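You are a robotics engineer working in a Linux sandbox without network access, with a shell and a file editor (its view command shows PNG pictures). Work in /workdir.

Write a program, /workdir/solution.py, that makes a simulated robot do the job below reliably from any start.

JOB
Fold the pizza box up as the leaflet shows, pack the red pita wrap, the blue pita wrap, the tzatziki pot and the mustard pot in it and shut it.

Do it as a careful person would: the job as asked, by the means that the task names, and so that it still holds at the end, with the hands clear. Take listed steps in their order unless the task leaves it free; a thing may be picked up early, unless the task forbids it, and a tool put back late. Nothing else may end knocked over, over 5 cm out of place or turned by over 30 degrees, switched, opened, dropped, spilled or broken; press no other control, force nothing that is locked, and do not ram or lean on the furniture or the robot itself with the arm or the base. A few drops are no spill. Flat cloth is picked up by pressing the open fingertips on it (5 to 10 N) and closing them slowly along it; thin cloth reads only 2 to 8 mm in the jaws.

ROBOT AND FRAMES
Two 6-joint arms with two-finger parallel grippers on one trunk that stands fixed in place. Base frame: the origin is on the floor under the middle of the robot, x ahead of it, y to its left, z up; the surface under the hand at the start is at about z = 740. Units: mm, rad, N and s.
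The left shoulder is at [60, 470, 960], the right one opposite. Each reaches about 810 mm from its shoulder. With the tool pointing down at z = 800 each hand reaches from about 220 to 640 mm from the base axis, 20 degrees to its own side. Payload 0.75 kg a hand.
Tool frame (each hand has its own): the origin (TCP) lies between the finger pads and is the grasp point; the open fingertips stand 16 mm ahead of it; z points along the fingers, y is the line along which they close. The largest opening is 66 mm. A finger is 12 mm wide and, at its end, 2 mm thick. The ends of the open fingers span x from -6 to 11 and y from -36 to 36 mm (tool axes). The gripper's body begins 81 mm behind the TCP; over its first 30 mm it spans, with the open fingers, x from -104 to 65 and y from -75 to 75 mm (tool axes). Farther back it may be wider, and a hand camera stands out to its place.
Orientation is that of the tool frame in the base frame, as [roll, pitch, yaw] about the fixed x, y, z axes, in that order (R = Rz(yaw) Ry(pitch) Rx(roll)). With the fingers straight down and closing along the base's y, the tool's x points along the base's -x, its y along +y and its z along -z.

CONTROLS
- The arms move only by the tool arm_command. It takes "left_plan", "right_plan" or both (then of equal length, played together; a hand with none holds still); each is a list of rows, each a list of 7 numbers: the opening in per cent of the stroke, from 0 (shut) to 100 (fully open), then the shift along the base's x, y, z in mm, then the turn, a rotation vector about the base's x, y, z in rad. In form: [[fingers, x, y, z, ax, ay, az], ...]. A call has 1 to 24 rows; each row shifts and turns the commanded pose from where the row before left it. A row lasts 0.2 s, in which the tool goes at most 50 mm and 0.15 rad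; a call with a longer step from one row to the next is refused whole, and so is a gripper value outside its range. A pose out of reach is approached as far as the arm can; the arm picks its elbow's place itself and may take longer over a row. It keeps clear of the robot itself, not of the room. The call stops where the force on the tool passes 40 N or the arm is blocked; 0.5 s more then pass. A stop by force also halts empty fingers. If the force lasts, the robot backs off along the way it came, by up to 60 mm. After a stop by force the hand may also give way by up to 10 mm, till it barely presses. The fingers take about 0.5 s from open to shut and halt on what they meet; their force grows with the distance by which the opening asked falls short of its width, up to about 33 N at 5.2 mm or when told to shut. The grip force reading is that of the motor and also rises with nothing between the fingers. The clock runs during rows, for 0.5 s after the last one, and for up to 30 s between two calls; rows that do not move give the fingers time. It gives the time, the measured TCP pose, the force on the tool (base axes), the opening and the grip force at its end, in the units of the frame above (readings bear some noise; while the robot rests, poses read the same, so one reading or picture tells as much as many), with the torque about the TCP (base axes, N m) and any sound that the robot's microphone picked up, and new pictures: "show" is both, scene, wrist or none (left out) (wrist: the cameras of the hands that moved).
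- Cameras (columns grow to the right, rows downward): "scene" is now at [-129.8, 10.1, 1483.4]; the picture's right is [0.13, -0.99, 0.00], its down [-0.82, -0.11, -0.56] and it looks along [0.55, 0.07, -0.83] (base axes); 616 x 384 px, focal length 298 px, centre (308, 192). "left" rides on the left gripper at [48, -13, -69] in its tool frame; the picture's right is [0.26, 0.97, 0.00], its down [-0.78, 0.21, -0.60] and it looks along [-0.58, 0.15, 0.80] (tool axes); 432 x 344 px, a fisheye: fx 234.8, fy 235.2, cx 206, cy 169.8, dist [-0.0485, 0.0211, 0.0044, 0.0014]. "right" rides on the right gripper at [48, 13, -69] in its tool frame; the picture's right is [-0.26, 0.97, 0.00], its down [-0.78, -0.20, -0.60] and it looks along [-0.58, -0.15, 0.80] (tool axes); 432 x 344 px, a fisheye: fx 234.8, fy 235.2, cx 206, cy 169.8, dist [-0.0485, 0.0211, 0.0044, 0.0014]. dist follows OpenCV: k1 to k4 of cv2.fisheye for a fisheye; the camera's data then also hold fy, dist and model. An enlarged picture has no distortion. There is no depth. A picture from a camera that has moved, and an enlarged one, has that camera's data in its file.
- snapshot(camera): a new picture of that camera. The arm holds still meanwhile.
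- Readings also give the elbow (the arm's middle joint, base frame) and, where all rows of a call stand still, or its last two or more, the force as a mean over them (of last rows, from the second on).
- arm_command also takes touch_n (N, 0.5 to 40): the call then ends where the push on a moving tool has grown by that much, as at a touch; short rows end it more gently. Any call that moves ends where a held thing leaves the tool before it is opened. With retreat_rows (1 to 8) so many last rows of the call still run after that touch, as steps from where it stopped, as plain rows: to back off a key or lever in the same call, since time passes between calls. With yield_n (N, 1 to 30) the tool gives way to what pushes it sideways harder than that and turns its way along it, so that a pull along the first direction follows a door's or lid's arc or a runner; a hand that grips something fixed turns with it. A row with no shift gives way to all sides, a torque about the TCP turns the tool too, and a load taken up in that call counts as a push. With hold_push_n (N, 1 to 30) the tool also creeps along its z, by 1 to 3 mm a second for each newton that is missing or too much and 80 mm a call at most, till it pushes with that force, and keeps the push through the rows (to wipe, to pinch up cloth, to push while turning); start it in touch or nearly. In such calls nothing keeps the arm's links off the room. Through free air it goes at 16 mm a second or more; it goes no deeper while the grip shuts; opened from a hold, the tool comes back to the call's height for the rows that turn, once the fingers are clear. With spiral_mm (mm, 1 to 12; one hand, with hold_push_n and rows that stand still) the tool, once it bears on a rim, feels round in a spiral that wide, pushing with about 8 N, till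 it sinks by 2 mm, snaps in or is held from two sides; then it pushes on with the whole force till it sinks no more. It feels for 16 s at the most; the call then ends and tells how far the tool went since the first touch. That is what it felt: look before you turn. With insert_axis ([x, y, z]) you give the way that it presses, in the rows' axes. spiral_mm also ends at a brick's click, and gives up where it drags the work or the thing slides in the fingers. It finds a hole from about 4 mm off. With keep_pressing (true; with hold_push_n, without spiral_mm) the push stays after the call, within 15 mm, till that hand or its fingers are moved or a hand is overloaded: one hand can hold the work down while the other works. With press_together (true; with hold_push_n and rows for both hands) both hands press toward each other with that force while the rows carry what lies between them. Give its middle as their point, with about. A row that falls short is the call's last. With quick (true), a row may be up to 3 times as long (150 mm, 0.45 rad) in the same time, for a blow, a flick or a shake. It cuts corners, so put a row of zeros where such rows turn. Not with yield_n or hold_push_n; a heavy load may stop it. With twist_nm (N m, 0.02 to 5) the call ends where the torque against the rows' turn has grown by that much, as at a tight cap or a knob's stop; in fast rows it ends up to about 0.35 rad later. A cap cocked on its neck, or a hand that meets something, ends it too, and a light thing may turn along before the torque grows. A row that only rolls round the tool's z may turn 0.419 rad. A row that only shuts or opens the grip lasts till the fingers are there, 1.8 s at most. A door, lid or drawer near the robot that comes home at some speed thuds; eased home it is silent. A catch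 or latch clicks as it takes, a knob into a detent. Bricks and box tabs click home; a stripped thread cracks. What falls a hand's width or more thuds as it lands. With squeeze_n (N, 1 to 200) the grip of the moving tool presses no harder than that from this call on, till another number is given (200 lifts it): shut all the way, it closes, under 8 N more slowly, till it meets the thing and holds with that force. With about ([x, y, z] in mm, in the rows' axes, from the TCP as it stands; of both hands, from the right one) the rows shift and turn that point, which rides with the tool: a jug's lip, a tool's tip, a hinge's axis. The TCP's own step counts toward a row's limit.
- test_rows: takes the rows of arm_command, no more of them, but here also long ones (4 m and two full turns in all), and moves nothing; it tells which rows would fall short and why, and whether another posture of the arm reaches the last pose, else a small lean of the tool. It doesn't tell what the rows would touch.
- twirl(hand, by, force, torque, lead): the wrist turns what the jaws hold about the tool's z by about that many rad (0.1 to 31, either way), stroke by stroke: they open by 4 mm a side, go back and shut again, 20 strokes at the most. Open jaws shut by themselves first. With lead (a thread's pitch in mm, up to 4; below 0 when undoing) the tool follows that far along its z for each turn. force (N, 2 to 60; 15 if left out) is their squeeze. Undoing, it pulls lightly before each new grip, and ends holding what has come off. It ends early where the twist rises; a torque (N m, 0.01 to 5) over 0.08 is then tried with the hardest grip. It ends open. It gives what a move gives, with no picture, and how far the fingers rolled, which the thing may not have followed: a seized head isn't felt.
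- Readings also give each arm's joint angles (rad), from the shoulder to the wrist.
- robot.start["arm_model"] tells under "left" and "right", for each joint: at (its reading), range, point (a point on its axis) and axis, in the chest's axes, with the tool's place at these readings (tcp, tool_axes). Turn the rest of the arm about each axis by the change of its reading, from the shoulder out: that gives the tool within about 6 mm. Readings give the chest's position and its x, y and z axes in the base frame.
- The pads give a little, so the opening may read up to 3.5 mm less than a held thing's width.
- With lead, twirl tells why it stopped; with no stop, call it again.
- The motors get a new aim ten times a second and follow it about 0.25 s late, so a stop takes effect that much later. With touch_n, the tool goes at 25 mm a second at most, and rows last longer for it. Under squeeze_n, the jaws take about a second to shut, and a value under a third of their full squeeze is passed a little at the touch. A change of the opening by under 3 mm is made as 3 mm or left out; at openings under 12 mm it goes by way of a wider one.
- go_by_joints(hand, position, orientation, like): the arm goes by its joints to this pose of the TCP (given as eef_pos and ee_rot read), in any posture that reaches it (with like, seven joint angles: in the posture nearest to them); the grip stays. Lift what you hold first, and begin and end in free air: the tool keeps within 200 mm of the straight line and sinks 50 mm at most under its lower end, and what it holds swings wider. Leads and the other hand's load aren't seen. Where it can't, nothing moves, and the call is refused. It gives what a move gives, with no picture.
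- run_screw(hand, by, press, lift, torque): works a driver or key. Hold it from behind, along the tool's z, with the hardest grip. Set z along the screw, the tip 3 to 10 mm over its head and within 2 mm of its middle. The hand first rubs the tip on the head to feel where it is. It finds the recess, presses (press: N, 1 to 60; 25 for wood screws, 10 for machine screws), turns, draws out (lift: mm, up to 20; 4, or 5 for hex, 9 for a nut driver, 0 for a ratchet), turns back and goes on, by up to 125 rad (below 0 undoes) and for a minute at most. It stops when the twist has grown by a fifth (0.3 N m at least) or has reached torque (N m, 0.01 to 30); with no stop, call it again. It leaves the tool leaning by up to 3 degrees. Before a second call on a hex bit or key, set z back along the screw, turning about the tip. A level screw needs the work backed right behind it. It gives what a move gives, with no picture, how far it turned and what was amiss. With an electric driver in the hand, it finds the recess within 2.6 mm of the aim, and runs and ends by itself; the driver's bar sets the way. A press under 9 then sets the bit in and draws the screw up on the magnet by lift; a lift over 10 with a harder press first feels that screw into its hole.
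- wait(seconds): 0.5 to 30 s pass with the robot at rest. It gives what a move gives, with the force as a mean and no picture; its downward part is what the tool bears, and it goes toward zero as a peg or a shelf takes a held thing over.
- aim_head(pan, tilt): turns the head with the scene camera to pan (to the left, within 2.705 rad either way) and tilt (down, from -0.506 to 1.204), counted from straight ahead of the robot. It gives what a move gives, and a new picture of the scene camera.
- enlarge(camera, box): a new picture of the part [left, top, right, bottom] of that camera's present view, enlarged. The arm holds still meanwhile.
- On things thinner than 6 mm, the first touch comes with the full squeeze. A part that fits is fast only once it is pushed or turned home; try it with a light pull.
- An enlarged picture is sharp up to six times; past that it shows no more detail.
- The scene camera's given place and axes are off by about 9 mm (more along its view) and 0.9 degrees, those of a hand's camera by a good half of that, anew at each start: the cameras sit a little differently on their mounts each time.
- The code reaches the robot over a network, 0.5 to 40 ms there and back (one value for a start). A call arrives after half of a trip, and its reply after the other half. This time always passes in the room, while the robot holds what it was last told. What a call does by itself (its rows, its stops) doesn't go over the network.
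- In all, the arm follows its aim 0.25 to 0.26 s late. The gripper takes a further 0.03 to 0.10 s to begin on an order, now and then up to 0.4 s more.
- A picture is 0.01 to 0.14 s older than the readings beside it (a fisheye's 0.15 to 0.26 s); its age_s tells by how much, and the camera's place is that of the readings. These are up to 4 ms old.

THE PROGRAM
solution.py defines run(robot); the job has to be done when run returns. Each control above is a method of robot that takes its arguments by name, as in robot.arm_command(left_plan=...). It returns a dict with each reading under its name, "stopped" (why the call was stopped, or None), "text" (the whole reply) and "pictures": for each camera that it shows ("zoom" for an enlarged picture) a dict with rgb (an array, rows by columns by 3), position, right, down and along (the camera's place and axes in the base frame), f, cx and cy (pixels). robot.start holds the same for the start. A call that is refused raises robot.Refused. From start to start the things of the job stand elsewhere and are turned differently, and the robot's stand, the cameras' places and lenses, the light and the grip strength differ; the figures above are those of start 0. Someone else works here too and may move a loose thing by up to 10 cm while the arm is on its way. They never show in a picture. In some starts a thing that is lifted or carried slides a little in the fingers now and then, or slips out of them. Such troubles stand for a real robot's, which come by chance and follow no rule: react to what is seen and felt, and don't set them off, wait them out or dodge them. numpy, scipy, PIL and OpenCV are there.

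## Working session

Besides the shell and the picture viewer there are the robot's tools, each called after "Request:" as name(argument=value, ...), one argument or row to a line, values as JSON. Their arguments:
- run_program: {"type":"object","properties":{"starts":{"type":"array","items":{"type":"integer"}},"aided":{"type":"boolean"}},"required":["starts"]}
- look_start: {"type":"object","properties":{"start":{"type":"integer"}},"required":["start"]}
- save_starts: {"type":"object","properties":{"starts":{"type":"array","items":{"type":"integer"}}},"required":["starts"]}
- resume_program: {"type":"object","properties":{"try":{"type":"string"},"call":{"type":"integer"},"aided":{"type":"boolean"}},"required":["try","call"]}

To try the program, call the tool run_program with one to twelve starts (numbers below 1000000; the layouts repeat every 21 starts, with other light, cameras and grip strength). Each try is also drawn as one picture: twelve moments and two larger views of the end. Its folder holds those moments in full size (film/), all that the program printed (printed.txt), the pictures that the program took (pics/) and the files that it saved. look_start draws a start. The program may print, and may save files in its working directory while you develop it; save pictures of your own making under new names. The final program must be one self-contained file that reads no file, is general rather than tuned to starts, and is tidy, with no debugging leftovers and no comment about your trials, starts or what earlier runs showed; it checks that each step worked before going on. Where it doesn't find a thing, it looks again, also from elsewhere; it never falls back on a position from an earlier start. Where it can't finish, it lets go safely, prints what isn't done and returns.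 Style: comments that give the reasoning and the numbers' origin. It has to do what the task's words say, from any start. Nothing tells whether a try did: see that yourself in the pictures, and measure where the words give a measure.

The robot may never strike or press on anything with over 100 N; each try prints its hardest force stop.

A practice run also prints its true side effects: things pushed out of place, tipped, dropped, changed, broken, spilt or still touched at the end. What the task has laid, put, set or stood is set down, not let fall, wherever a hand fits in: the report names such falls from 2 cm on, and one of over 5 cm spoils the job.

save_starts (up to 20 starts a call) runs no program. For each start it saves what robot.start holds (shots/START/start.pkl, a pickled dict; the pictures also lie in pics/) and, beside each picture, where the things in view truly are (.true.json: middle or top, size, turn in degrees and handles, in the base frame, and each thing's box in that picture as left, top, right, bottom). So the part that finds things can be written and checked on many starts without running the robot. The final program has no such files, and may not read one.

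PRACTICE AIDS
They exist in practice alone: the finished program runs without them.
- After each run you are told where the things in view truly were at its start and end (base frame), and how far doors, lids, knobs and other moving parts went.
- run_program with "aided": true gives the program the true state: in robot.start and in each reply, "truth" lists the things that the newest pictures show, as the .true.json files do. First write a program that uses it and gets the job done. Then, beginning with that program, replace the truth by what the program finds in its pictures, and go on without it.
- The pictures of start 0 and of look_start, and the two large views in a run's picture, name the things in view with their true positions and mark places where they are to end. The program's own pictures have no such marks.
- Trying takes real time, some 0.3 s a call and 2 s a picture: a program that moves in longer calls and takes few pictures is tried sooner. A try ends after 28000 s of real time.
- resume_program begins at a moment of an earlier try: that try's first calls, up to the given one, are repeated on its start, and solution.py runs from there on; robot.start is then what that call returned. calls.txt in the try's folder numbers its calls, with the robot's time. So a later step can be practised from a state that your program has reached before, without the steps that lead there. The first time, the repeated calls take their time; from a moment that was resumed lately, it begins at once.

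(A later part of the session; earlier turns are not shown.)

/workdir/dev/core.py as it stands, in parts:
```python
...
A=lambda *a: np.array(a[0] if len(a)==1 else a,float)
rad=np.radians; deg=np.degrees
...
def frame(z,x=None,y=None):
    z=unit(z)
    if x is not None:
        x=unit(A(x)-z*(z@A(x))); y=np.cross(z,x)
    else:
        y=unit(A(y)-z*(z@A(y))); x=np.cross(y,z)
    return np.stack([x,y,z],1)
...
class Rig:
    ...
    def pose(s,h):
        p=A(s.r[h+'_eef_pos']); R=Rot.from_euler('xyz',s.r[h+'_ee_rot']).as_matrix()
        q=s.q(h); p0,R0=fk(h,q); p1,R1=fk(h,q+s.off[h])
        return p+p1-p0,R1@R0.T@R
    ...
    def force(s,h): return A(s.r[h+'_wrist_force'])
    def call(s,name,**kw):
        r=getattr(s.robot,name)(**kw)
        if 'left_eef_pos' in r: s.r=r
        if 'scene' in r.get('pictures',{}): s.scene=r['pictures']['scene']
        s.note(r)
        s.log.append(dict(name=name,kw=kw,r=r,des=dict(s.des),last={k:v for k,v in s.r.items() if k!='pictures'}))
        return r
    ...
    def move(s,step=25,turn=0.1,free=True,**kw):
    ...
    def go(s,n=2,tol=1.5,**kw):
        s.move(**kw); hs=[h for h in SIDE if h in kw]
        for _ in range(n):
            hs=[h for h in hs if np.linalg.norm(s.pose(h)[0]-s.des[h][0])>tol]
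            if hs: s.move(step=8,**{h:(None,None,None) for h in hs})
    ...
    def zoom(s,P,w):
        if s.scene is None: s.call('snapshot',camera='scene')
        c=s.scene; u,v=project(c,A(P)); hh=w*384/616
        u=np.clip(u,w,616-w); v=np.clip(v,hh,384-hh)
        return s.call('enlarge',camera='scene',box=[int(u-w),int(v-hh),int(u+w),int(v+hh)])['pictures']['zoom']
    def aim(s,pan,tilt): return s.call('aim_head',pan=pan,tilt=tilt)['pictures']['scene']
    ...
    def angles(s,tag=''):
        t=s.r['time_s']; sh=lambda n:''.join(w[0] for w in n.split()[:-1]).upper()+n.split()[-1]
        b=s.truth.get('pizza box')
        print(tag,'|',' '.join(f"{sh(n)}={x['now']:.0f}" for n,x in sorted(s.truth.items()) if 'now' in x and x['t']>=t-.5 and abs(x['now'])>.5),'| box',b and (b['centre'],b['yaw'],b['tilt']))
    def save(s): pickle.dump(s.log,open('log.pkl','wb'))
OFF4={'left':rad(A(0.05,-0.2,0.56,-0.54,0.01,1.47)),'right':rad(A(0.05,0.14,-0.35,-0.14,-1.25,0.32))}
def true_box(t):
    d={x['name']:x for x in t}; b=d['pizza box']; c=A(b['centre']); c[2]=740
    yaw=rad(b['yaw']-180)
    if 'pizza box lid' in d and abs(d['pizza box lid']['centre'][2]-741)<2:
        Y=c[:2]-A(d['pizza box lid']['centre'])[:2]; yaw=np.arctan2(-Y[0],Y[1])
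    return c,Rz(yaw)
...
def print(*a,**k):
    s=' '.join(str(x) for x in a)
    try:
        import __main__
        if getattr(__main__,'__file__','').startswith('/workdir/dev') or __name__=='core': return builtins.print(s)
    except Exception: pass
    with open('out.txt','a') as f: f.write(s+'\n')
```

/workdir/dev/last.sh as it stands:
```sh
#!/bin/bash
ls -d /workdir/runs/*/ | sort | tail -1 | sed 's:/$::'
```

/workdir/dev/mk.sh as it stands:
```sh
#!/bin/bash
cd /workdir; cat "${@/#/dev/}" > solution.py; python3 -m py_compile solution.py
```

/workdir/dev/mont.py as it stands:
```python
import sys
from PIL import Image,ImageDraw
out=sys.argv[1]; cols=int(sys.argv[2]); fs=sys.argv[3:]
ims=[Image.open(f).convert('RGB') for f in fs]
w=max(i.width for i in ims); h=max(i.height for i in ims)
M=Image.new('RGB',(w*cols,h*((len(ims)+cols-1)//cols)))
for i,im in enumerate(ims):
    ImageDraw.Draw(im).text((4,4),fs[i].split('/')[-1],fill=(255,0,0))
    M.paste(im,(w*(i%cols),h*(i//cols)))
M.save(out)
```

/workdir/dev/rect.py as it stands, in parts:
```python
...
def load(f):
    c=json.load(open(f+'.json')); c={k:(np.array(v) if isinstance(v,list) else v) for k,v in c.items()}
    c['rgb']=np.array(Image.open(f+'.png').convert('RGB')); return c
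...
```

```bash
cd /workdir; d=$(dev/last.sh); cat $d/out.txt
```

```text
press #7 d=57.9 z=-1.1 gap=39.4 gf=0.1 F=[ 3.1 -2.5 28.2] T=[-0.7 -6.3  0.1] roll=10.0 |  | box ([421.0, 130.0, 741.0], 180.0, 0)
drag 70 #8 d=58.0 z=-1.1 gap=38.6 gf=0.1 F=[-9.4  4.3 26.1] T=[-0.9 -4.6  0.4] roll=10.7 |  | box ([421.0, 130.0, 741.0], 180.0, 0)
STOP stopped in row 4 (left hand): the force on the tool passed its limit at 40 N (the readings
drag 80 #9 d=58.8 z=-0.5 gap=39.4 gf=0.0 F=[-3.   2.3  5.9] T=[-0.2 -1.5 -0.2] roll=11.6 |  | box ([422.0, 129.0, 741.0], 180.0, 0)
STOP stopped in row 11 (left hand): the force on the tool passed its limit at 40 N (the reading
drag 90 #10 d=69.4 z=-0.4 gap=39.2 gf=0.0 F=[-2.4  1.8  8.8] T=[-1.2 -1.5  0. ] roll=11.3 |  | box ([432.0, 128.0, 741.0], 179.0, 0)
drag 80 #11 d=69.6 z=-1.1 gap=38.1 gf=0.1 F=[-4.6 -1.4 33.8] T=[-0.5 -5.  -0.6] roll=11.2 |  | box ([432.0, 128.0, 741.0], 179.0, 0)
drag 70 #12 d=69.5 z=-0.8 gap=39.5 gf=0.2 F=[ 7.  -6.8 28.5] T=[ 0.  -4.8 -0.7] roll=10.3 |  | box ([432.0, 128.0, 741.0], 179.0, 0)
drag 60 #13 d=66.8 z=-0.9 gap=40.6 gf=1.4 F=[12.7 -9.3 25.3] T=[-0.3 -5.4 -1. ] roll=9.3 |  | box ([430.0, 129.0, 741.0], 180.0, 0)
STOP stopped in row 4 (left hand): the force on the tool passed its limit at 40 N (the readings
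drag 50 #14 d=60.5 z=-0.3 gap=40.0 gf=0.1 F=[-2.4  2.9  1.5] T=[-0.8 -1.9 -0.1] roll=9.1 |  | box ([424.0, 132.0, 741.0], -180.0, 0)
drag 40 #15 d=51.5 z=-1.0 gap=41.0 gf=3.1 F=[14.3 -5.6 24.8] T=[-0.6 -6.9 -0.4] roll=8.9 |  | box ([415.0, 134.0, 741.0], -180.0, 0)
press #21 d=15.1 z=1.9 gap=65.9 gf=0.1 F=[-0.3 -1.1 12.6] T=[ 1.   5.  -0.4] roll=-2.4 |  | box ([408.0, 132.0, 741.0], -179.0, 0)
seat #22 d=13.2 z=1.8 gap=63.4 gf=1.7 F=[-4.2  2.6 10.6] T=[ 1.3  4.7 -0.3] roll=-2.2 |  | box ([408.0, 132.0, 742.0], -179.0, 0)
press #23 d=9.4 z=1.3 gap=59.7 gf=0.0 F=[ 0.9 -6.  35.1] T=[-2.7 11.6 -0.3] roll=-2.1 | RBear=2 RFear=1 | box ([408.0, 132.0, 742.0], -179.0, 0)
STOP stopped in row 1 (left hand): the force on the tool passed its limit at 44 N (the readings
pinch #24 d=-5.9 z=0.1 gap=44.2 gf=1.8 F=[-3.6  3.4  9.8] T=[-1.1  2.8 -0.4] roll=-1.4 | RBear=2 RFear=1 | box ([408.0, 132.0, 742.0], -179.0, 0)
sq 13 #25 d=-8.0 z=-0.9 gap=40.6 gf=1.3 F=[-7.7 -3.6 26.4] T=[-2.7 -0.4  0.8] roll=-0.4 | RBear=1 RFear=1 | box ([410.0, 132.0, 741.0], -179.0, 0)
roll 6 #26 d=-7.9 z=-0.9 gap=39.7 gf=0.1 F=[-5.5 -4.8 22.9] T=[-3.1 -5.3 -1.3] roll=5.0 | RBear=1 RFear=1 | box ([410.0, 132.0, 741.0], -179.0, 0)
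roll 12 #27 d=-7.9 z=-0.8 gap=39.4 gf=0.1 F=[-4.2 -3.9 22.2] T=[-2.3 -4.9 -1.6] roll=11.4 | RBear=1 RFear=1 | box ([410.0, 132.0, 741.0], -179.0, 0)
roll 30 #28 d=-7.7 z=-0.2 gap=38.6 gf=0.1 F=[-4.6 -3.7 21.1] T=[-2.9 -3.  -1.1] roll=29.8 | RBear=1 RFear=1 | box ([410.0, 132.0, 741.0], -179.0, 0)
roll 46 #29 d=-7.1 z=-0.6 gap=37.4 gf=0.1 F=[-7.2 -1.  22.4] T=[-3.5 -1.   0.2] roll=46.4 | RBear=1 RFear=1 | box ([410.0, 132.0, 741.0], -179.0, 0)
```

```bash
cd /workdir/dev; cat > lf.py <<'EOF'
from core import *
import glob,sys
for f in [glob.glob(f'/workdir/runs/{n}*/log.pkl')[0] for n in sys.argv[1:]]:
    log=pickle.load(open(f,'rb')); print(f)
    for i,e in enumerate(log):
        r=e['r']
        if e['name']!='arm_command' or 'left_plan' not in e['kw']: continue
        h='left'; p=A(r[h+'_eef_pos']); R=Rot.from_euler('xyz',r[h+'_ee_rot']).as_matrix(); gap=r[h+'_finger_gap']
        if p[2]>800: continue
        F=A(r[h+'_wrist_force']); T=A(r[h+'_wrist_torque']); sg=1 if p[0]<430 else -1
        tin=R@A(2.5,-sg*gap/2,16)/1000; M=(T-np.cross(tin,F))@R[:,0]*sg
        tr={t['name']:t for t in r.get('truth') or []}; n='pizza box '+('right' if sg>0 else 'left')+' side'
        print(i+1,'th',tr.get(n,{}).get('now'),'gap',gap,'gf',r[h+'_grip_force'],'F tool',R.T@F,'M %.2f'%M,'f %.1f'%(M/max(gap,1)*1000))
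EOF
python3 lf.py 015 017; python3 lf.py 018 | tail -22; python3 lf.py 019 | head -14
```

```text
/workdir/runs/015_start4/log.pkl
4 th 0.0 gap 65.9 gf 0.1 F tool [ 0.6 -0.5 -2.6] M -0.18 f -2.7
5 th 0.0 gap 65.9 gf 0.1 F tool [-3.4  3.1 -1.5] M -0.02 f -0.3
6 th 0.0 gap 65.9 gf 0.1 F tool [ 3.5 -3.1  2.8] M -0.04 f -0.6
7 th 0.0 gap 65.9 gf 0.1 F tool [ 0.4 -0.7  0.1] M -0.03 f -0.4
8 th 0.0 gap 65.9 gf 0.0 F tool [ 0.4 -0.6 -1.6] M -0.12 f -1.9
9 th 0.0 gap 65.9 gf 0.2 F tool [-0.8 -0.4 -0.5] M -0.08 f -1.3
10 th 0.0 gap 65.9 gf 0.1 F tool [ 0.2 -0.5 -1.9] M -0.13 f -2.0
11 th 0.0 gap 65.9 gf 0.0 F tool [ 0.2 -0.7 -1.5] M -0.15 f -2.3
12 th 0.0 gap 65.9 gf 0.1 F tool [-0.8  0.7 -3.8] M -0.18 f -2.7
13 th 0.0 gap 65.9 gf 0.0 F tool [-1.9  1.6 -7.6] M -0.06 f -0.9
14 th 0.0 gap 65.4 gf 0.1 F tool [ -6.9   6.3 -13.9] M -0.06 f -0.9
15 th -0.0 gap 61.6 gf 6.6 F tool [ -4.6   4.4 -15.9] M -0.26 f -4.3
17 th 5.5 gap 59.5 gf 5.1 F tool [-5.5  5.1 -8.3] M 0.24 f 4.0
19 th 0.0 gap 57.8 gf 0.0 F tool [-4.8  4.7 -6.3] M 0.19 f 3.2
21 th 0.0 gap 45.1 gf 0.1 F tool [-2.3  4.4 -3.9] M 0.21 f 4.7
23 th 0.0 gap 46.2 gf 0.0 F tool [-4.9 11.3 -5.4] M 0.28 f 6.0
25 th 0.0 gap 46.2 gf 0.2 F tool [-5.  12.3 -5.6] M 0.29 f 6.2
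27 th 0.0 gap 46.1 gf 0.1 F tool [-6.4 13.3 -2.9] M 0.29 f 6.2
29 th 0.1 gap 64.8 gf 0.0 F tool [-2.3  8.5 -1.9] M 0.16 f 2.4
/workdir/runs/017_start4/log.pkl
5 th 0.0 gap 65.9 gf 0.1 F tool [ 0.7 -0.5 -2.6] M -0.17 f -2.6
6 th 0.0 gap 65.9 gf 0.0 F tool [-3.9  3.2 -2. ] M 0.11 f 1.6
7 th 0.0 gap 65.9 gf 0.1 F tool [ 2.5 -1.8  2.2] M 0.15 f 2.2
8 th 0.0 gap 65.6 gf 0.0 F tool [ -5.8   3.9 -14.4] M -0.14 f -2.1
9 th 0.0 gap 62.1 gf 8.0 F tool [ -4.6   2.8 -14.5] M -0.04 f -0.7
10 th 0.0 gap 61.4 gf 5.3 F tool [-16.7  10.  -31.4] M -1.10 f -17.9
11 th 0.2 gap 60.6 gf 7.0 F tool [-1.7  2.9 -6. ] M 0.14 f 2.3
12 th 4.0 gap 57.1 gf 10.4 F tool [ -8.5   8.6 -23.8] M 0.26 f 4.6
13 th 9.0 gap 56.8 gf 9.8 F tool [ -7.3  10.9 -25.5] M 0.20 f 3.6
14 th 13.6 gap 56.6 gf 9.8 F tool [ -5.6  12.2 -24.6] M 0.22 f 3.8
15 th 19.4 gap 56.2 gf 9.7 F tool [ -7.4  15.3 -22. ] M 0.49 f 8.7
16 th 27.9 gap 55.4 gf 9.4 F tool [ -6.9  16.9 -20.3] M 0.49 f 8.9
17 th 37.4 gap 54.2 gf 8.2 F tool [ -6.2  18.9 -17.4] M 0.48 f 8.9
18 th 44.8 gap 50.6 gf 8.1 F tool [ -5.2  22.5 -12.7] M 0.40 f 7.9
19 th 49.8 gap 47.4 gf 9.0 F tool [-7.5 29.  -9.8] M 0.53 f 11.1
21 th 21.5 gap 41.4 gf 0.0 F tool [-2.5  1.8  1. ] M 0.20 f 4.9
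22 th 21.5 gap 64.2 gf 0.1 F tool [-2.8 12.4 -4.5] M 0.16 f 2.5
12 th 0.1 gap 59.8 gf 0.0 F tool [-1.6  2.5  1.1] M -0.12 f -2.0
13 th 0.1 gap 65.6 gf 0.0 F tool [  0.6  -0.2 -27.2] M -0.08 f -1.1
14 th 0.2 gap 60.0 gf 8.7 F tool [ -1.5   5.  -21.8] M 0.15 f 2.6
15 th 5.2 gap 43.7 gf 0.1 F tool [ -0.8   8.5 -18.3] M 0.30 f 6.8
16 th 5.2 gap 10.1 gf 0.1 F tool [ -3.2  10.5 -16.3] M 0.14 f 13.6
18 th 5.2 gap 63.8 gf 0.1 F tool [  1.2   9.7 -21.6] M -0.23 f -3.6
19 th 5.2 gap 65.3 gf 0.1 F tool [  3.9   1.8 -26.7] M -0.01 f -0.2
20 th 18.3 gap 58.7 gf 5.6 F tool [ -3.1  12.9 -31.3] M 0.09 f 1.6
22 th 6.6 gap 65.9 gf 0.4 F tool [  6.6  -8.3 -22.8] M -0.14 f -2.1
23 th 6.6 gap 65.9 gf 0.8 F tool [  5.5 -10.3 -20.8] M -0.04 f -0.6
24 th 29.5 gap 56.3 gf 4.1 F tool [ 0.6  1.6 -2.7] M 0.35 f 6.2
26 th 9.8 gap 65.8 gf 0.6 F tool [  8.3  -4.9 -23. ] M -0.19 f -2.8
27 th 9.8 gap 65.9 gf 1.2 F tool [  8.1  -9.5 -17.8] M -0.05 f -0.7
28 th 9.8 gap 0.0 gf 0.1 F tool [ -2.1  11.  -22.3] M -0.02 f -21.2
30 th 9.8 gap 49.9 gf 0.0 F tool [-2.9  4.9  1. ] M 0.21 f 4.3
34 th 0.2 gap 65.6 gf 0.0 F tool [ 0.8 -2.1 -2.3] M 0.07 f 1.1
35 th 0.2 gap 65.6 gf 0.1 F tool [-4.7 10.2 -0.5] M -0.29 f -4.4
36 th 0.2 gap 65.6 gf 0.0 F tool [ 2.2 -4.4  2.9] M 0.05 f 0.8
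37 th 0.2 gap 65.1 gf 0.0 F tool [  2.3  -3.2 -18.2] M -1.03 f -15.8
38 th 0.6 gap 57.4 gf 8.8 F tool [  9.4 -17.1 -28.3] M 0.29 f 5.1
39 th 15.0 gap 57.0 gf 8.7 F tool [  7.9 -20.  -25.5] M 0.66 f 11.6
40 th 36.6 gap 55.0 gf 8.9 F tool [  8.5 -23.5 -15.6] M 0.46 f 8.4
/workdir/runs/019_start4/log.pkl
5 th 0.0 gap 65.9 gf 0.0 F tool [ 0.3 -0.8 -2.5] M -0.16 f -2.4
6 th 0.0 gap 65.9 gf 0.1 F tool [-3.2  3.5 -1.5] M 0.05 f 0.7
7 th 0.0 gap 65.9 gf 0.1 F tool [-0.8  0.2  2.9] M 0.20 f 3.0
8 th 0.0 gap 65.9 gf 0.0 F tool [-0.  -0.7 -5.9] M -0.21 f -3.1
9 th -0.0 gap 58.7 gf 0.7 F tool [-4.8  3.1 -4.1] M -0.10 f -1.7
10 th 0.1 gap 58.9 gf 1.4 F tool [  5.1  -4.2 -23.7] M -0.25 f -4.3
11 th 5.4 gap 58.2 gf 8.5 F tool [  2.1  -0.3 -16.2] M 0.33 f 5.7
12 th 0.1 gap 46.2 gf 0.0 F tool [ -0.2   0.3 -17. ] M 0.09 f 2.0
13 th 0.1 gap 40.6 gf 0.1 F tool [  0.5   7.5 -14.7] M 0.24 f 6.0
14 th 0.1 gap 39.7 gf 0.0 F tool [ -2.6  14.5 -10.4] M 0.30 f 7.5
15 th 0.2 gap 64.2 gf 0.0 F tool [  2.3   7.1 -15.8] M -0.35 f -5.5
16 th 0.2 gap 65.4 gf 0.1 F tool [ -2.3   1.2 -20.2] M 0.04 f 0.6
17 th -0.0 gap 55.0 gf 2.0 F tool [ -3.3   4.1 -15.7] M -0.10 f -1.8
```

```bash
cd /workdir/dev; cat > e8.py <<'EOF'
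UPV=A(0,0,1)
def run(robot):
    g=Rig(robot,OFF4)
    try: job(g)
    finally: g.save()
def box(g):
    g.zoom(A(420,80,740),125); return true_box(g.log[-1]['r']['truth'])
def job(g):
    g.aim(0.2,0.95)
    g.move(left=(A(300,300,950),frame([0,0,-1],x=[-1,-.3,0]),100),right=(A(330,-380,1000),frame([0,0,-1],x=[-1,0,0]),100))
    h='left'; sg=-1
    def setup(Y):
        B=box(g); c,Rb=B; o=Rb@A(sg,0,0); H=c+Rb@A(sg*101.5,Y,3.2)
        def P(phi,gap,d,z=0,F=0,grip=None,L=0):
            phi=rad(phi); zt=o*np.sin(phi)-UPV*np.cos(phi); e=o*np.cos(phi)+UPV*np.sin(phi)
            R=frame(zt,y=-sg*e)
            return (H-o*d+UPV*(z-.8)+e*gap/2-R@A(2.5,0,16),R,gap/.66 if grip is None else grip,-UPV*F-o*L)
        def rep(tag):
            gap=g.r[h+'_finger_gap']; p,R=g.pose(h); t=p+R@A(2.5,sg*gap/2,16)-H
            print(f"{tag} #{len(g.log)} th={g.truth['right side']['now']} d={-t@o:.1f} z={t[2]:.1f} gap={gap} gf={g.r[h+'_grip_force']} F={g.force(h)} roll={deg(np.arcsin(R[:,2]@o)):.1f}",g.truth['pizza box']['centre'][:2])
        return P,rep
    gap=lambda:g.r[h+'_finger_gap']
    for sq,N,L in ((20,15,0),(14,15,0),(14,10,6),(10,12,8),(26,15,0),(20,8,0)):
        print('---',sq,N,L)
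        P,rep=setup(0); d=10
        g.move(left=P(-2.5,66,d,30),squeeze_n=200); g.go(left=P(-2.5,66,d,7))
        g.move(left=[P(-2.5,66,d,0,0),P(-2.5,66,d,0,3),P(-2.5,62,d,0,3),P(-2.5,58,d-1,0,3),P(-2.5,58,d-1,0,3),P(-2.5,58,d-1,0,N,None,L)],step=3,show='wrist'); rep('seat')
        d-=1
        g.move(left=[P(f,57,d,0,N,50,L) for f in (-2.5,-2.5,-2,-1.5,-1,-.5,0,.5,1)],squeeze_n=sq,step=3,show='wrist'); rep('pinch')
        for f in (4,8,8):
            g.move(left=[P(f,57,d,0,N,50,L)]*2,turn=.03,show='wrist'); rep(f'roll {f}')
            if g.truth['right side']['now']<2: break
        g.move(left=[P(0,gap(),d,0,N,50,L)],turn=.05)
        g.move(left=[P(0,gp,d,0,5) for gp in [*np.arange(gap()+4,64,5),66]]+[P(0,66,d,2,0),P(0,66,d,30,0)],step=8)
EOF
./mk.sh core.py e8.py
```

```text
(no output)
```

Request:
run_program(
  starts=[4],
  aided=true,
)

```text
start 4: the program ran to its end; ended at 111 s after 66 calls; force stops 0; side effects: none; picture: runs/021_start4/film.png
truly, at the start (base frame, mm): pizza box middle [421.0, 130.0, 741.0], turned 180.0 degrees; red pita wrap middle [511.0, 491.0, 757.0], turned 43.0 degrees; pizza box inside top [421.0, 128.0, 743.0], turned 180.0 degrees; blue pita wrap middle [507.0, -371.0, 757.0], turned -161.0 degrees; tzatziki pot middle [343.0, 400.0, 756.0], turned -138.0 degrees; mustard pot middle [379.0, -352.0, 756.0], turned -132.0 degrees; pizza box right back ear middle [294.0, 0.0, 741.0], turned to 0.0 degrees (shut 90.0, open 0.0); pizza box back wall middle [420.0, -2.0, 741.0], turned to -0.0 degrees (shut 90.0, open 0.0); pizza box right lid wing middle [303.0, -130.0, 741.0], turned to 0.0 degrees (shut 90.0, open 0.0); pizza box lid middle [419.0, -128.0, 741.0], turned to 0.0 degrees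 (shut 90.0, open 0.0); pizza box right side middle [295.0, 130.0, 741.0], turned to 0.0 degrees (shut 90.0, open 0.0); pizza box left back ear middle [546.0, -2.0, 741.0], turned to 0.0 degrees (shut 90.0, open 0.0); pizza box left lid wing middle [536.0, -132.0, 741.0], turned to 0.0 degrees (shut 90.0, open 0.0); pizza box right front ear middle [296.0, 263.0, 741.0], turned to -0.0 degrees (shut 90.0, open 0.0); pizza box lid flap middle [418.0, -249.0, 741.0], turned to 0.0 degrees (shut 90.0, open 0.0); pizza box front wall middle [422.0, 261.0, 741.0], turned to -0.0 degrees (shut 90.0, open 0.0)
truly, at the end (base frame, mm): pizza box middle [487.0, 117.0, 741.0], turned 177.0 degrees; red pita wrap middle [511.0, 491.0, 757.0], turned 43.0 degrees; pizza box inside top [487.0, 115.0, 743.0], turned 177.0 degrees; blue pita wrap middle [507.0, -371.0, 757.0], turned -161.0 degrees; tzatziki pot middle [343.0, 400.0, 756.0], turned -138.0 degrees; mustard pot middle [379.0, -352.0, 756.0], turned -132.0 degrees; pizza box right side middle [361.0, 123.0, 742.0], turned to 0.2 degrees (shut 90.0, open 0.0); pizza box right front ear middle [368.0, 255.0, 742.0], turned to 0.4 degrees (shut 90.0, open 0.0); pizza box right back ear middle [355.0, -8.0, 742.0], turned to 0.4 degrees (shut 90.0, open 0.0); pizza box front wall middle [493.0, 248.0, 742.0], turned to 0.3 degrees (shut 90.0, open 0.0); pizza box back wall middle [481.0, -14.0, 741.0], turned to -0.0 degrees (shut 90.0, open 0.0); pizza box wall top middle [495.0, 276.0, 742.0], turned to -0.1 degrees (shut 90.0, open 0.0); pizza box inner wall middle [496.0, 303.0, 742.0], turned to -0.1 degrees (shut 90.0, open 0.0); pizza box left side middle [613.0, 110.0, 742.0], turned to 0.1 degrees (shut 90.0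, open 0.0); pizza box right lid wing middle [358.0, -138.0, 742.0], turned to 0.1 degrees (shut 90.0, open 0.0); pizza box lid middle [474.0, -140.0, 741.0], turned to 0.0 degrees (shut 90.0, open 0.0)
truly, parts that move: pizza box right back ear turns from 90 (shut) to 0 (open) degrees: 0 at the start, 0 to 0.4 on the way, 0.4 at the end; pizza box back wall turns from 90 (shut) to 0 (open) degrees: -0 at the start, -0 to 0.2 on the way, -0 at the end; pizza box right lid wing turns from 90 (shut) to 0 (open) degrees: 0 at the start, 0 to 0.1 on the way, 0.1 at the end; pizza box lid turns from 90 (shut) to 0 (open) degrees: 0 at the start, 0 to 0 on the way, 0 at the end; pizza box right side turns from 90 (shut) to 0 (open) degrees: 0 at the start, 0 to 13.1 on the way, 0.2 at the end; pizza box left back ear turns from 90 (shut) to 0 (open) degrees: 0 at the start, 0 to 0.2 on the way, 0.2 at the end; pizza box left lid wing turns from 90 (shut) to 0 (open) degrees: 0 at the start, 0 to 0 on the way, 0 at the end; pizza box right front ear turns from 90 (shut) to 0 (open) degrees: -0 at the start, -0 to 0.4 on the way, 0.4 at the end
```

```bash
cd /workdir; d=$(dev/last.sh); cat $d/out.txt
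```

```text
--- 20 15 0
seat #6 th=0.1 d=8.7 z=-0.9 gap=59.8 gf=4.7 F=[ 0.9 -4.1 22.6] roll=-2.4 [421.0, 129.0]
pinch #7 th=4.3 d=2.3 z=-0.9 gap=51.8 gf=14.2 F=[-2.6  0.9 16.8] roll=0.9 [422.0, 129.0]
roll 4 #8 th=7.1 d=-1.8 z=-0.7 gap=46.2 gf=18.0 F=[-4.   1.1 18.2] roll=4.2 [423.0, 129.0]
roll 8 #9 th=11.3 d=-1.9 z=-0.5 gap=45.8 gf=19.7 F=[-5.5  3.7 20.9] roll=8.5 [423.0, 129.0]
roll 8 #10 th=11.3 d=-1.8 z=-0.5 gap=45.8 gf=19.3 F=[-5.7  2.7 21.9] roll=8.6 [423.0, 129.0]
--- 14 15 0
seat #16 th=0.9 d=6.4 z=-1.0 gap=59.0 gf=4.5 F=[ 0.5 -5.1 23.7] roll=-2.7 [432.0, 126.0]
pinch #17 th=4.2 d=6.1 z=-1.0 gap=58.6 gf=11.7 F=[-2.3 -1.6 16.9] roll=0.1 [432.0, 127.0]
roll 4 #18 th=8.2 d=5.7 z=-1.0 gap=58.4 gf=12.2 F=[-2.4 -1.1 16.1] roll=3.4 [432.0, 127.0]
roll 8 #19 th=13.1 d=5.9 z=-0.7 gap=58.1 gf=11.3 F=[-3.3 -0.5 18. ] roll=7.3 [432.0, 127.0]
roll 8 #20 th=13.1 d=5.8 z=-0.7 gap=57.9 gf=11.9 F=[-2.8  0.5 18.5] roll=7.5 [432.0, 127.0]
--- 14 10 6
seat #28 th=1.1 d=7.9 z=-0.8 gap=60.0 gf=5.7 F=[-8.2  4.8 13.7] roll=-2.4 [433.0, 126.0]
pinch #29 th=4.2 d=9.4 z=-0.7 gap=49.9 gf=12.6 F=[-3.6 -0.3 12.4] roll=0.6 [445.0, 125.0]
roll 4 #30 th=6.8 d=6.7 z=-0.7 gap=45.9 gf=12.5 F=[-5.5  1.4  9.2] roll=3.5 [446.0, 125.0]
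roll 8 #31 th=10.7 d=6.5 z=-0.4 gap=45.9 gf=12.2 F=[-5.1  3.6  9.7] roll=7.6 [446.0, 125.0]
roll 8 #32 th=10.7 d=6.6 z=-0.5 gap=45.9 gf=12.0 F=[-3.7  0.9 10.7] roll=7.6 [446.0, 125.0]
--- 10 12 8
seat #38 th=0.0 d=7.9 z=-0.9 gap=59.4 gf=4.0 F=[-9.2  0.2 16.9] roll=-2.5 [451.0, 124.0]
pinch #39 th=3.3 d=13.7 z=-1.1 gap=57.3 gf=9.3 F=[-7.3  3.1 13.8] roll=0.0 [459.0, 124.0]
roll 4 #40 th=6.9 d=14.1 z=-0.9 gap=57.3 gf=8.5 F=[-7.7  3.1 13.3] roll=3.0 [459.0, 124.0]
roll 8 #41 th=11.4 d=14.3 z=-0.8 gap=57.0 gf=8.0 F=[-7.5  4.3 13.5] roll=6.8 [460.0, 124.0]
roll 8 #42 th=11.8 d=14.4 z=-0.7 gap=57.0 gf=9.4 F=[-7.9  4.  13.3] roll=7.1 [460.0, 124.0]
--- 26 15 0
seat #50 th=1.1 d=5.7 z=-1.1 gap=58.2 gf=2.6 F=[ 1.6 -5.1 18. ] roll=-2.1 [458.0, 124.0]
pinch #51 th=6.3 d=-6.7 z=-0.4 gap=43.4 gf=21.1 F=[-6.5  1.2 18.8] roll=1.4 [459.0, 124.0]
roll 4 #52 th=9.0 d=-6.9 z=-0.5 gap=43.0 gf=21.1 F=[-6.9  2.  19.4] roll=4.4 [459.0, 124.0]
roll 8 #53 th=12.8 d=-6.7 z=-0.0 gap=43.0 gf=20.7 F=[-6.3  3.4 18.4] roll=8.1 [459.0, 124.0]
roll 8 #54 th=12.8 d=-6.7 z=-0.0 gap=43.0 gf=20.7 F=[-7.   3.  19.4] roll=8.1 [459.0, 124.0]
--- 20 8 0
seat #60 th=0.1 d=7.0 z=-1.0 gap=59.0 gf=3.3 F=[-0.2 -1.8 17. ] roll=-2.5 [472.0, 121.0]
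pinch #61 th=3.8 d=-2.3 z=-0.9 gap=45.8 gf=19.6 F=[-7.   2.  15.4] roll=1.0 [475.0, 120.0]
roll 4 #62 th=6.6 d=-2.3 z=-0.8 gap=45.8 gf=19.2 F=[-4.7  2.4 15.3] roll=3.8 [475.0, 120.0]
roll 8 #63 th=10.7 d=-2.4 z=-0.5 gap=45.8 gf=18.6 F=[-6.2  2.4 13.8] roll=8.0 [475.0, 120.0]
roll 8 #64 th=10.8 d=-2.4 z=-0.5 gap=45.8 gf=19.2 F=[-5.6  2.6 14.9] roll=8.0 [475.0, 120.0]
```

```bash
cd /workdir/dev; cat > e7.py <<'EOF'
UPV=A(0,0,1)
def run(robot):
    g=Rig(robot,OFF4)
    try: job(g)
    finally: g.save()
def box(g):
    g.zoom(A(420,80,740),125); return true_box(g.log[-1]['r']['truth'])
def job(g):
    g.aim(0.2,0.95)
    g.move(left=(A(300,300,950),frame([0,0,-1],x=[-1,-.3,0]),100),right=(A(330,-380,1000),frame([0,0,-1],x=[-1,0,0]),100))
    h='left'; sg=-1
    def setup(Y):
        B=box(g); c,Rb=B; o=Rb@A(sg,0,0); H=c+Rb@A(sg*101.5,Y,3.2)
        def P(phi,gap,d,z=0,F=0,grip=None,L=0):
            phi=rad(phi); zt=o*np.sin(phi)-UPV*np.cos(phi); e=o*np.cos(phi)+UPV*np.sin(phi)
            R=frame(zt,y=-sg*e)
            return (H-o*d+UPV*(z-.8)+e*gap/2-R@A(2.5,0,16),R,gap/.66 if grip is None else grip,-UPV*F-o*L)
        def rep(tag):
            gap=g.r[h+'_finger_gap']; p,R=g.pose(h); t=p+R@A(2.5,sg*gap/2,16)-H
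            print(f"{tag} #{len(g.log)} th={g.truth['right side']['now']} d={-t@o:.1f} z={t[2]:.1f} gap={gap} gf={g.r[h+'_grip_force']} F={g.force(h)} roll={deg(np.arcsin(R[:,2]@o)):.1f}",g.truth['pizza box']['centre'],g.truth['pizza box']['tilt'])
        return P,rep
    gap=lambda:g.r[h+'_finger_gap']
    def opening(phi,F=6):
        g.move(left=[P(phi,gp,d,0,F) for gp in [*np.arange(gap()+4,64,5),66]],show='wrist'); rep('open')
    P,rep=setup(0); d=10; N=15
    g.move(left=P(-2.5,66,d,30),squeeze_n=200); g.go(left=P(-2.5,66,d,7))
    g.move(left=[P(-2.5,66,d,0,0),P(-2.5,66,d,0,3),P(-2.5,62,d,0,3),P(-2.5,58,d-1,0,3),P(-2.5,58,d-1,0,3),P(-2.5,58,d-1,0,N)],step=3,show='wrist'); rep('seat')
    d-=1
    g.move(left=[P(f,57,d,0,N,50) for f in (-2.5,-2.5,-2,-1.5,-1,-.5,0,.5,1)],squeeze_n=15,step=3,show='wrist'); rep('pinch')
    for a,b in ((2,12),(12,30),(30,46)):
        g.move(left=[P(f,57-f*.06,d,0,N,50) for f in np.arange(a,b,3.)+1],turn=.07,show='wrist'); rep(f'roll {b}')
    opening(46)
    d=7
    g.move(left=[P(46,66,d,5,0),P(0,66,d,5,0),P(0,66,d,0,10)],show='wrist'); rep('again')
    g.move(left=[P(0,gp,d,0,12) for gp in (62,58,54)],squeeze_n=10,show='wrist'); rep('close')
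    g.move(left=[P(f,54-f*.3,d,0,12,0) for f in range(5,41,5)],show='wrist'); rep('roll 40')
    g.zoom(g.pose(h)[0],75)
    opening(40)
    for phi in (0,15,30,45):
        g.move(left=[P(0,66,d,0,8)],show='wrist'); rep('again')
        g.move(left=[P(phi*min(1,(66-gp)/40),gp,d,0,10) for gp in range(63,d+3,-3)],squeeze_n=12,show='wrist'); rep(f'close {phi}')
        for i in range(1): g.move(left=[P(phi,gap(),d,0,10,0)]*4,show='wrist'); rep(f'close {phi}')
        g.zoom(g.pose(h)[0],75)
        opening(phi)
    g.move(left=[P(phi,66,d,3,0),P(20,66,d,10,0),P(20,66,d,100)],show='wrist'); rep('away')
    g.move(left=(A(300,400,950),frame([0,0,-1],x=[-1,-.3,0]),100))
    box(g); g.angles()
    g.call('wait',seconds=30); box(g); g.angles()
EOF
./mk.sh core.py e7.py
```

```text
(no output)
```

Request:
run_program(
  starts=[4],
  aided=true,
)

```text
start 4: the program ran to its end; ended at 111 s after 41 calls; force stops 0; side effects: none; picture: runs/022_start4/film.png
truly, at the start (base frame, mm): pizza box middle [421.0, 130.0, 741.0], turned 180.0 degrees; red pita wrap middle [511.0, 491.0, 757.0], turned 43.0 degrees; pizza box inside top [421.0, 128.0, 743.0], turned 180.0 degrees; blue pita wrap middle [507.0, -371.0, 757.0], turned -161.0 degrees; tzatziki pot middle [343.0, 400.0, 756.0], turned -138.0 degrees; mustard pot middle [379.0, -352.0, 756.0], turned -132.0 degrees; pizza box right back ear middle [294.0, 0.0, 741.0], turned to 0.0 degrees (shut 90.0, open 0.0); pizza box back wall middle [420.0, -2.0, 741.0], turned to -0.0 degrees (shut 90.0, open 0.0); pizza box right lid wing middle [303.0, -130.0, 741.0], turned to 0.0 degrees (shut 90.0, open 0.0); pizza box lid middle [419.0, -128.0, 741.0], turned to 0.0 degrees (shut 90.0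, open 0.0); pizza box right side middle [295.0, 130.0, 741.0], turned to 0.0 degrees (shut 90.0, open 0.0); pizza box left back ear middle [546.0, -2.0, 741.0], turned to 0.0 degrees (shut 90.0, open 0.0); pizza box left lid wing middle [536.0, -132.0, 741.0], turned to 0.0 degrees (shut 90.0, open 0.0); pizza box right front ear middle [296.0, 263.0, 741.0], turned to -0.0 degrees (shut 90.0, open 0.0); pizza box lid flap middle [418.0, -249.0, 741.0], turned to 0.0 degrees (shut 90.0, open 0.0); pizza box front wall middle [422.0, 261.0, 741.0], turned to -0.0 degrees (shut 90.0, open 0.0)
truly, at the end (base frame, mm): pizza box middle [413.0, 118.0, 741.0], turned 179.0 degrees; red pita wrap middle [511.0, 491.0, 757.0], turned 43.0 degrees; pizza box inside top [413.0, 116.0, 743.0], turned 179.0 degrees; blue pita wrap middle [507.0, -371.0, 757.0], turned -161.0 degrees; tzatziki pot middle [343.0, 400.0, 756.0], turned -138.0 degrees; mustard pot middle [379.0, -352.0, 756.0], turned -132.0 degrees; pizza box inner wall middle [414.0, 304.0, 742.0], turned to -0.0 degrees (shut 90.0, open 0.0); pizza box right front ear middle [288.0, 251.0, 742.0], turned to 0.3 degrees (shut 90.0, open 0.0); pizza box wall top middle [414.0, 277.0, 742.0], turned to -0.0 degrees (shut 90.0, open 0.0); pizza box front wall middle [414.0, 249.0, 742.0], turned to 0.2 degrees (shut 90.0, open 0.0); pizza box lid flap middle [409.0, -261.0, 742.0], turned to 0.0 degrees (shut 90.0, open 0.0); light bulb middle [200.0, 720.0, 1060.0], turned 90.0 degrees; pizza box right side middle [287.0, 119.0, 742.0], turned to 0.3 degrees (shut 90.0, open 0.0); pizza box left front ear middle [540.0, 249.0, 742.0], turned to 0.2 degrees (shut 90.0, open 0.0); pizza box right lid wing middle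 [294.0, -142.0, 742.0], turned to 0.1 degrees (shut 90.0, open 0.0); pizza box lid middle [410.0, -140.0, 741.0], turned to 0.0 degrees (shut 90.0, open 0.0)
truly, parts that move: pizza box right back ear turns from 90 (shut) to 0 (open) degrees: 0 at the start, 0 to 0.6 on the way, 0.6 at the end; pizza box back wall turns from 90 (shut) to 0 (open) degrees: -0 at the start, -0 to 0.1 on the way, -0 at the end; pizza box right lid wing turns from 90 (shut) to 0 (open) degrees: 0 at the start, 0 to 0.1 on the way, 0.1 at the end; pizza box lid turns from 90 (shut) to 0 (open) degrees: 0 at the start, 0 to 0 on the way, 0 at the end; pizza box right side turns from 90 (shut) to 0 (open) degrees: 0 at the start, -0.2 to 3.9 on the way, 0.3 at the end; pizza box left back ear turns from 90 (shut) to 0 (open) degrees: 0 at the start, 0 to 0.2 on the way, 0.2 at the end; pizza box left lid wing turns from 90 (shut) to 0 (open) degrees: 0 at the start, 0 to 0 on the way, 0 at the end; pizza box right front ear turns from 90 (shut) to 0 (open) degrees: -0 at the start, -0 to 0.3 on the way, 0.3 at the end
```

```bash
cd /workdir; d=$(dev/last.sh); cat $d/out.txt; python3 dev/mont.py v/a.png 3 $(ls $d/pics/*zoom.png | tail -n +2| head -6)
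```

```text
seat #6 th=0.0 d=7.9 z=-1.0 gap=58.9 gf=1.8 F=[ 0.3 -3.1 23.5] roll=-2.2 [421.0, 128.0, 741.0] 0
pinch #7 th=3.9 d=1.9 z=-0.9 gap=51.5 gf=12.9 F=[-3.   0.  16.5] roll=1.0 [422.0, 128.0, 741.0] 0
roll 12 #8 th=0.1 d=-6.1 z=-0.4 gap=32.5 gf=0.0 F=[-1.5  1.2 16.6] roll=12.7 [418.0, 130.0, 741.0] 0
roll 30 #9 th=0.1 d=-5.9 z=-0.1 gap=31.8 gf=0.0 F=[-1.9  2.2 16.1] roll=28.8 [418.0, 130.0, 741.0] 0
roll 46 #10 th=0.1 d=-5.7 z=0.4 gap=31.4 gf=0.0 F=[-4.2  3.4 14.7] roll=47.1 [418.0, 130.0, 741.0] 0
open #11 th=0.2 d=4.4 z=0.2 gap=63.7 gf=0.0 F=[ 4.7 -3.2 17.4] roll=47.7 [427.0, 123.0, 741.0] 0
again #12 th=0.2 d=4.0 z=-0.7 gap=65.4 gf=0.1 F=[-0.7  0.4 19. ] roll=0.4 [427.0, 123.0, 741.0] 0
close #13 th=0.2 d=3.2 z=-0.9 gap=56.3 gf=0.1 F=[-3.3  0.8 16.2] roll=0.3 [426.0, 123.0, 741.0] 0
roll 40 #14 th=0.2 d=-7.2 z=0.5 gap=17.3 gf=0.0 F=[-1.5  4.   8. ] roll=41.0 [416.0, 125.0, 742.0] 0
open #16 th=0.3 d=2.7 z=0.0 gap=63.8 gf=0.1 F=[ 4.9 -4.1 16.5] roll=41.3 [426.0, 117.0, 741.0] 0
again #17 th=0.3 d=2.1 z=-1.0 gap=65.0 gf=0.1 F=[-0.8 -3.9 18.1] roll=0.7 [426.0, 117.0, 741.0] 0
close 0 #18 th=0.0 d=2.2 z=-1.1 gap=18.9 gf=6.9 F=[-4.4 -1.1 20.9] roll=0.7 [427.0, 120.0, 741.0] 0
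close 0 #19 th=0.0 d=2.0 z=-0.9 gap=15.8 gf=10.0 F=[ 0.3 -1.3 23.6] roll=0.4 [427.0, 120.0, 742.0] 0
open #21 th=-0.2 d=13.6 z=-0.4 gap=64.6 gf=0.0 F=[10.2 -2.4 15.5] roll=-0.4 [420.0, 121.0, 742.0] 0
again #22 th=-0.2 d=12.3 z=-0.3 gap=64.6 gf=0.0 F=[ 9.5 -5.  14.9] roll=-0.4 [419.0, 121.0, 742.0] 0
close 15 #23 th=0.2 d=0.3 z=-0.7 gap=13.6 gf=0.0 F=[-6.2  6.3 19.5] roll=15.9 [406.0, 123.0, 741.0] 0
close 15 #24 th=0.2 d=-3.8 z=-0.8 gap=0.0 gf=26.0 F=[-3.5  5.2 17.9] roll=15.8 [402.0, 123.0, 741.0] 0
open #26 th=0.2 d=10.6 z=-0.5 gap=65.9 gf=1.1 F=[ 9.  -7.3 13.3] roll=14.8 [417.0, 117.0, 741.0] 0
again #27 th=0.2 d=10.0 z=-0.8 gap=65.9 gf=0.3 F=[ 7.4 -6.2 14.9] roll=-0.1 [417.0, 117.0, 741.0] 0
close 30 #28 th=0.2 d=-1.9 z=-0.2 gap=13.1 gf=0.1 F=[-8.7  8.1 22.1] roll=31.6 [405.0, 122.0, 741.0] 0
close 30 #29 th=0.2 d=-5.4 z=-0.3 gap=0.2 gf=0.0 F=[-2.1  2.4 14.8] roll=31.4 [402.0, 122.0, 741.0] 0
open #31 th=0.2 d=5.0 z=-0.2 gap=64.8 gf=0.0 F=[ 5.3 -5.5 16.9] roll=30.7 [412.0, 117.0, 741.0] 0
again #32 th=0.2 d=4.7 z=-0.7 gap=65.8 gf=0.1 F=[ 1.2 -5.1 16.8] roll=0.2 [412.0, 117.0, 741.0] 0
close 45 #33 th=0.1 d=-3.6 z=0.2 gap=9.4 gf=0.1 F=[-10.6   7.4  20.7] roll=46.9 [404.0, 121.0, 741.0] 0
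close 45 #34 th=0.1 d=-5.4 z=-0.5 gap=0.0 gf=13.8 F=[-5.5  4.3 16.4] roll=46.6 [404.0, 121.0, 741.0] 0
open #36 th=0.3 d=2.4 z=-0.6 gap=64.0 gf=0.1 F=[ 8.1 -6.  15.3] roll=46.2 [412.0, 116.0, 741.0] 0
away #37 th=0.3 d=8.2 z=97.1 gap=65.6 gf=0.0 F=[-0.1  0.4 -3.1] roll=19.9 [413.0, 118.0, 741.0] 0
 |  | box ([413.0, 118.0, 741.0], 179.0, 0)
 |  | box ([413.0, 118.0, 741.0], 179.0, 0)
```

```bash
cd /workdir/dev; cat > e7.py <<'EOF'
UPV=A(0,0,1)
def run(robot):
    g=Rig(robot,OFF4)
    try: job(g)
    finally: g.save()
def box(g):
    g.zoom(A(420,80,740),125); return true_box(g.log[-1]['r']['truth'])
def job(g):
    g.aim(0.2,0.95)
    g.move(left=(A(300,300,950),frame([0,0,-1],x=[-1,-.3,0]),100),right=(A(330,-380,1000),frame([0,0,-1],x=[-1,0,0]),100))
    h='left'; sg=-1
    def setup(Y):
        B=box(g); c,Rb=B; o=Rb@A(sg,0,0); H=c+Rb@A(sg*101.5,Y,3.2)
        def P(phi,gap,d,z=0,F=0,grip=None,L=0):
            phi=rad(phi); zt=o*np.sin(phi)-UPV*np.cos(phi); e=o*np.cos(phi)+UPV*np.sin(phi)
            R=frame(zt,y=-sg*e)
            return (H-o*d+UPV*(z-.8)+e*gap/2-R@A(2.5,0,16),R,gap/.66 if grip is None else grip,-UPV*F-o*L)
        def rep(tag):
            gap=g.r[h+'_finger_gap']; p,R=g.pose(h); t=p+R@A(2.5,sg*gap/2,16)-H
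            print(f"{tag} #{len(g.log)} th={g.truth['right side']['now']} d={-t@o:.1f} z={t[2]:.1f} gap={gap} gf={g.r[h+'_grip_force']} F={g.force(h)} roll={deg(np.arcsin(R[:,2]@o)):.1f}",g.truth['pizza box']['centre'],g.truth['pizza box']['tilt'])
        return P,rep
    gap=lambda:g.r[h+'_finger_gap']
    def opening(phi,F=6):
        g.move(left=[P(phi,gp,d,0,F) for gp in [*np.arange(gap()+4,64,5),66]],show='wrist'); rep('open')
    for k in range(3):
        P,rep=setup(0); d=8; N=10
        g.move(left=P(-2.5,66,d,30),squeeze_n=200); g.go(left=P(-2.5,66,d,7))
        g.move(left=[P(-2.5,66,d,0,0),P(-2.5,66,d,0,3),P(-2.5,62,d,0,3),P(-2.5,58,d-1,0,3),P(-2.5,54,d-3,0,3),P(-2.5,50,d-7,0,3),P(-2.5,46,-2,0,4,40),P(-2.5,46,-2,0,4,40),P(-2.5,46,-2,0,4,40)],step=5,squeeze_n=20,show='wrist'); rep('seat')
        d=-2
        g.move(left=[P(f,46,d,0,N,40,4) for f in (-2.5,-2,-1.5,-1,-.5,0,.5,1,2,3,4,5)],step=3,show='wrist'); rep('pinch')
        for a,b in ((5,14),(14,30),(30,46)):
            g.move(left=[P(f,46,d,0,N,40,4) for f in np.arange(a,b,2.)+2],turn=.07,show='wrist'); rep(f'roll {b}')
            if gap()<40: break
        else: break
        opening(b); g.move(left=[P(b,66,d,5,0),P(0,66,d,30,0)])
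    opening(46)
    d=4
    P,rep=(g.move(left=[P(46,66,-2,5,0),P(0,66,d,40,0)]),setup(0))[1]
    g.move(left=[P(0,66,d,5,0),P(0,66,d,0,6)],step=8,show='wrist'); rep('again')
    g.move(left=[P(0,gp,d,0,8) for gp in (62,58,54,50)],squeeze_n=10,show='wrist'); rep('close')
    g.move(left=[P(f,50-f*.3,d,0,8,0) for f in range(5,41,5)],show='wrist'); rep('roll 40')
    g.zoom(g.pose(h)[0],75)
    opening(40)
    for phi in (0,15,30,45):
        g.move(left=[P(0,66,d,0,6)],show='wrist'); rep('again')
        g.move(left=[P(phi*min(1,(66-gp)/40),gp,d,0,6) for gp in range(63,d+3,-3)],squeeze_n=15,show='wrist'); rep(f'close {phi}')
        for i in range(1): g.move(left=[P(phi,gap(),d,0,6,0)]*4,show='wrist'); rep(f'close {phi}')
        g.zoom(g.pose(h)[0],75)
        opening(phi)
    g.move(left=[P(phi,66,d,3,0),P(20,66,d,10,0),P(20,66,d,100)],show='wrist'); rep('away')
    g.move(left=(A(300,400,950),frame([0,0,-1],x=[-1,-.3,0]),100))
    box(g); g.angles()
    g.call('wait',seconds=30); box(g); g.angles()
EOF
./mk.sh core.py e7.py
```

```text
(no output)
```

Request:
run_program(
  starts=[4],
  aided=true,
)

```text
start 4: the program ran to its end; ended at 103 s after 43 calls; force stops 0; side effects: none; picture: runs/023_start4/film.png
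truly, at the start (base frame, mm): pizza box middle [421.0, 130.0, 741.0], turned 180.0 degrees; red pita wrap middle [511.0, 491.0, 757.0], turned 43.0 degrees; pizza box inside top [421.0, 128.0, 743.0], turned 180.0 degrees; blue pita wrap middle [507.0, -371.0, 757.0], turned -161.0 degrees; tzatziki pot middle [343.0, 400.0, 756.0], turned -138.0 degrees; mustard pot middle [379.0, -352.0, 756.0], turned -132.0 degrees; pizza box right back ear middle [294.0, 0.0, 741.0], turned to 0.0 degrees (shut 90.0, open 0.0); pizza box back wall middle [420.0, -2.0, 741.0], turned to -0.0 degrees (shut 90.0, open 0.0); pizza box right lid wing middle [303.0, -130.0, 741.0], turned to 0.0 degrees (shut 90.0, open 0.0); pizza box lid middle [419.0, -128.0, 741.0], turned to 0.0 degrees (shut 90.0, open 0.0); pizza box right side middle [295.0, 130.0, 741.0], turned to 0.0 degrees (shut 90.0, open 0.0); pizza box left back ear middle [546.0, -2.0, 741.0], turned to 0.0 degrees (shut 90.0, open 0.0); pizza box left lid wing middle [536.0, -132.0, 741.0], turned to 0.0 degrees (shut 90.0, open 0.0); pizza box right front ear middle [296.0, 263.0, 741.0], turned to -0.0 degrees (shut 90.0, open 0.0); pizza box lid flap middle [418.0, -249.0, 741.0], turned to 0.0 degrees (shut 90.0, open 0.0); pizza box front wall middle [422.0, 261.0, 741.0], turned to -0.0 degrees (shut 90.0, open 0.0)
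truly, at the end (base frame, mm): pizza box middle [431.0, 119.0, 741.0], turned 180.0 degrees; red pita wrap middle [511.0, 491.0, 757.0], turned 43.0 degrees; pizza box inside top [431.0, 117.0, 743.0], turned 180.0 degrees; blue pita wrap middle [507.0, -371.0, 757.0], turned -161.0 degrees; tzatziki pot middle [343.0, 400.0, 756.0], turned -138.0 degrees; mustard pot middle [379.0, -352.0, 756.0], turned -132.0 degrees; pizza box right front ear middle [308.0, 252.0, 753.0], turned to 0.2 degrees (shut 90.0, open 0.0); pizza box inner wall middle [432.0, 305.0, 742.0], turned to -0.0 degrees (shut 90.0, open 0.0); pizza box wall top middle [431.0, 278.0, 742.0], turned to -0.0 degrees (shut 90.0, open 0.0); pizza box front wall middle [431.0, 250.0, 742.0], turned to 0.3 degrees (shut 90.0, open 0.0); pizza box lid flap middle [429.0, -260.0, 741.0], turned to 0.0 degrees (shut 90.0, open 0.0); pizza box right side middle [308.0, 119.0, 753.0], turned to 28.7 degrees (shut 90.0, open 0.0); light bulb middle [200.0, 720.0, 1060.0], turned 90.0 degrees; pizza box right lid wing middle [313.0, -141.0, 742.0], turned to 0.2 degrees (shut 90.0, open 0.0); pizza box left front ear middle [557.0, 251.0, 742.0], turned to 0.3 degrees (shut 90.0, open 0.0); pizza box lid middle [430.0, -139.0, 741.0], turned to -0.0 degrees (shut 90.0, open 0.0)
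truly, parts that move: pizza box right back ear turns from 90 (shut) to 0 (open) degrees: 0 at the start, 0 to 0.1 on the way, 0.1 at the end; pizza box back wall turns from 90 (shut) to 0 (open) degrees: -0 at the start, -0 to 0.1 on the way, 0 at the end; pizza box right lid wing turns from 90 (shut) to 0 (open) degrees: 0 at the start, 0 to 0.2 on the way, 0.2 at the end; pizza box lid turns from 90 (shut) to 0 (open) degrees: 0 at the start, 0 to 0 on the way, -0 at the end; pizza box right side turns from 90 (shut) to 0 (open) degrees: 0 at the start, 0 to 63.1 on the way, 28.7 at the end; pizza box left back ear turns from 90 (shut) to 0 (open) degrees: 0 at the start, 0 to 0 on the way, 0 at the end; pizza box left lid wing turns from 90 (shut) to 0 (open) degrees: 0 at the start, 0 to 0 on the way, 0 at the end; pizza box right front ear turns from 90 (shut) to 0 (open) degrees: -0 at the start, -0 to 0.3 on the way, 0.2 at the end
```

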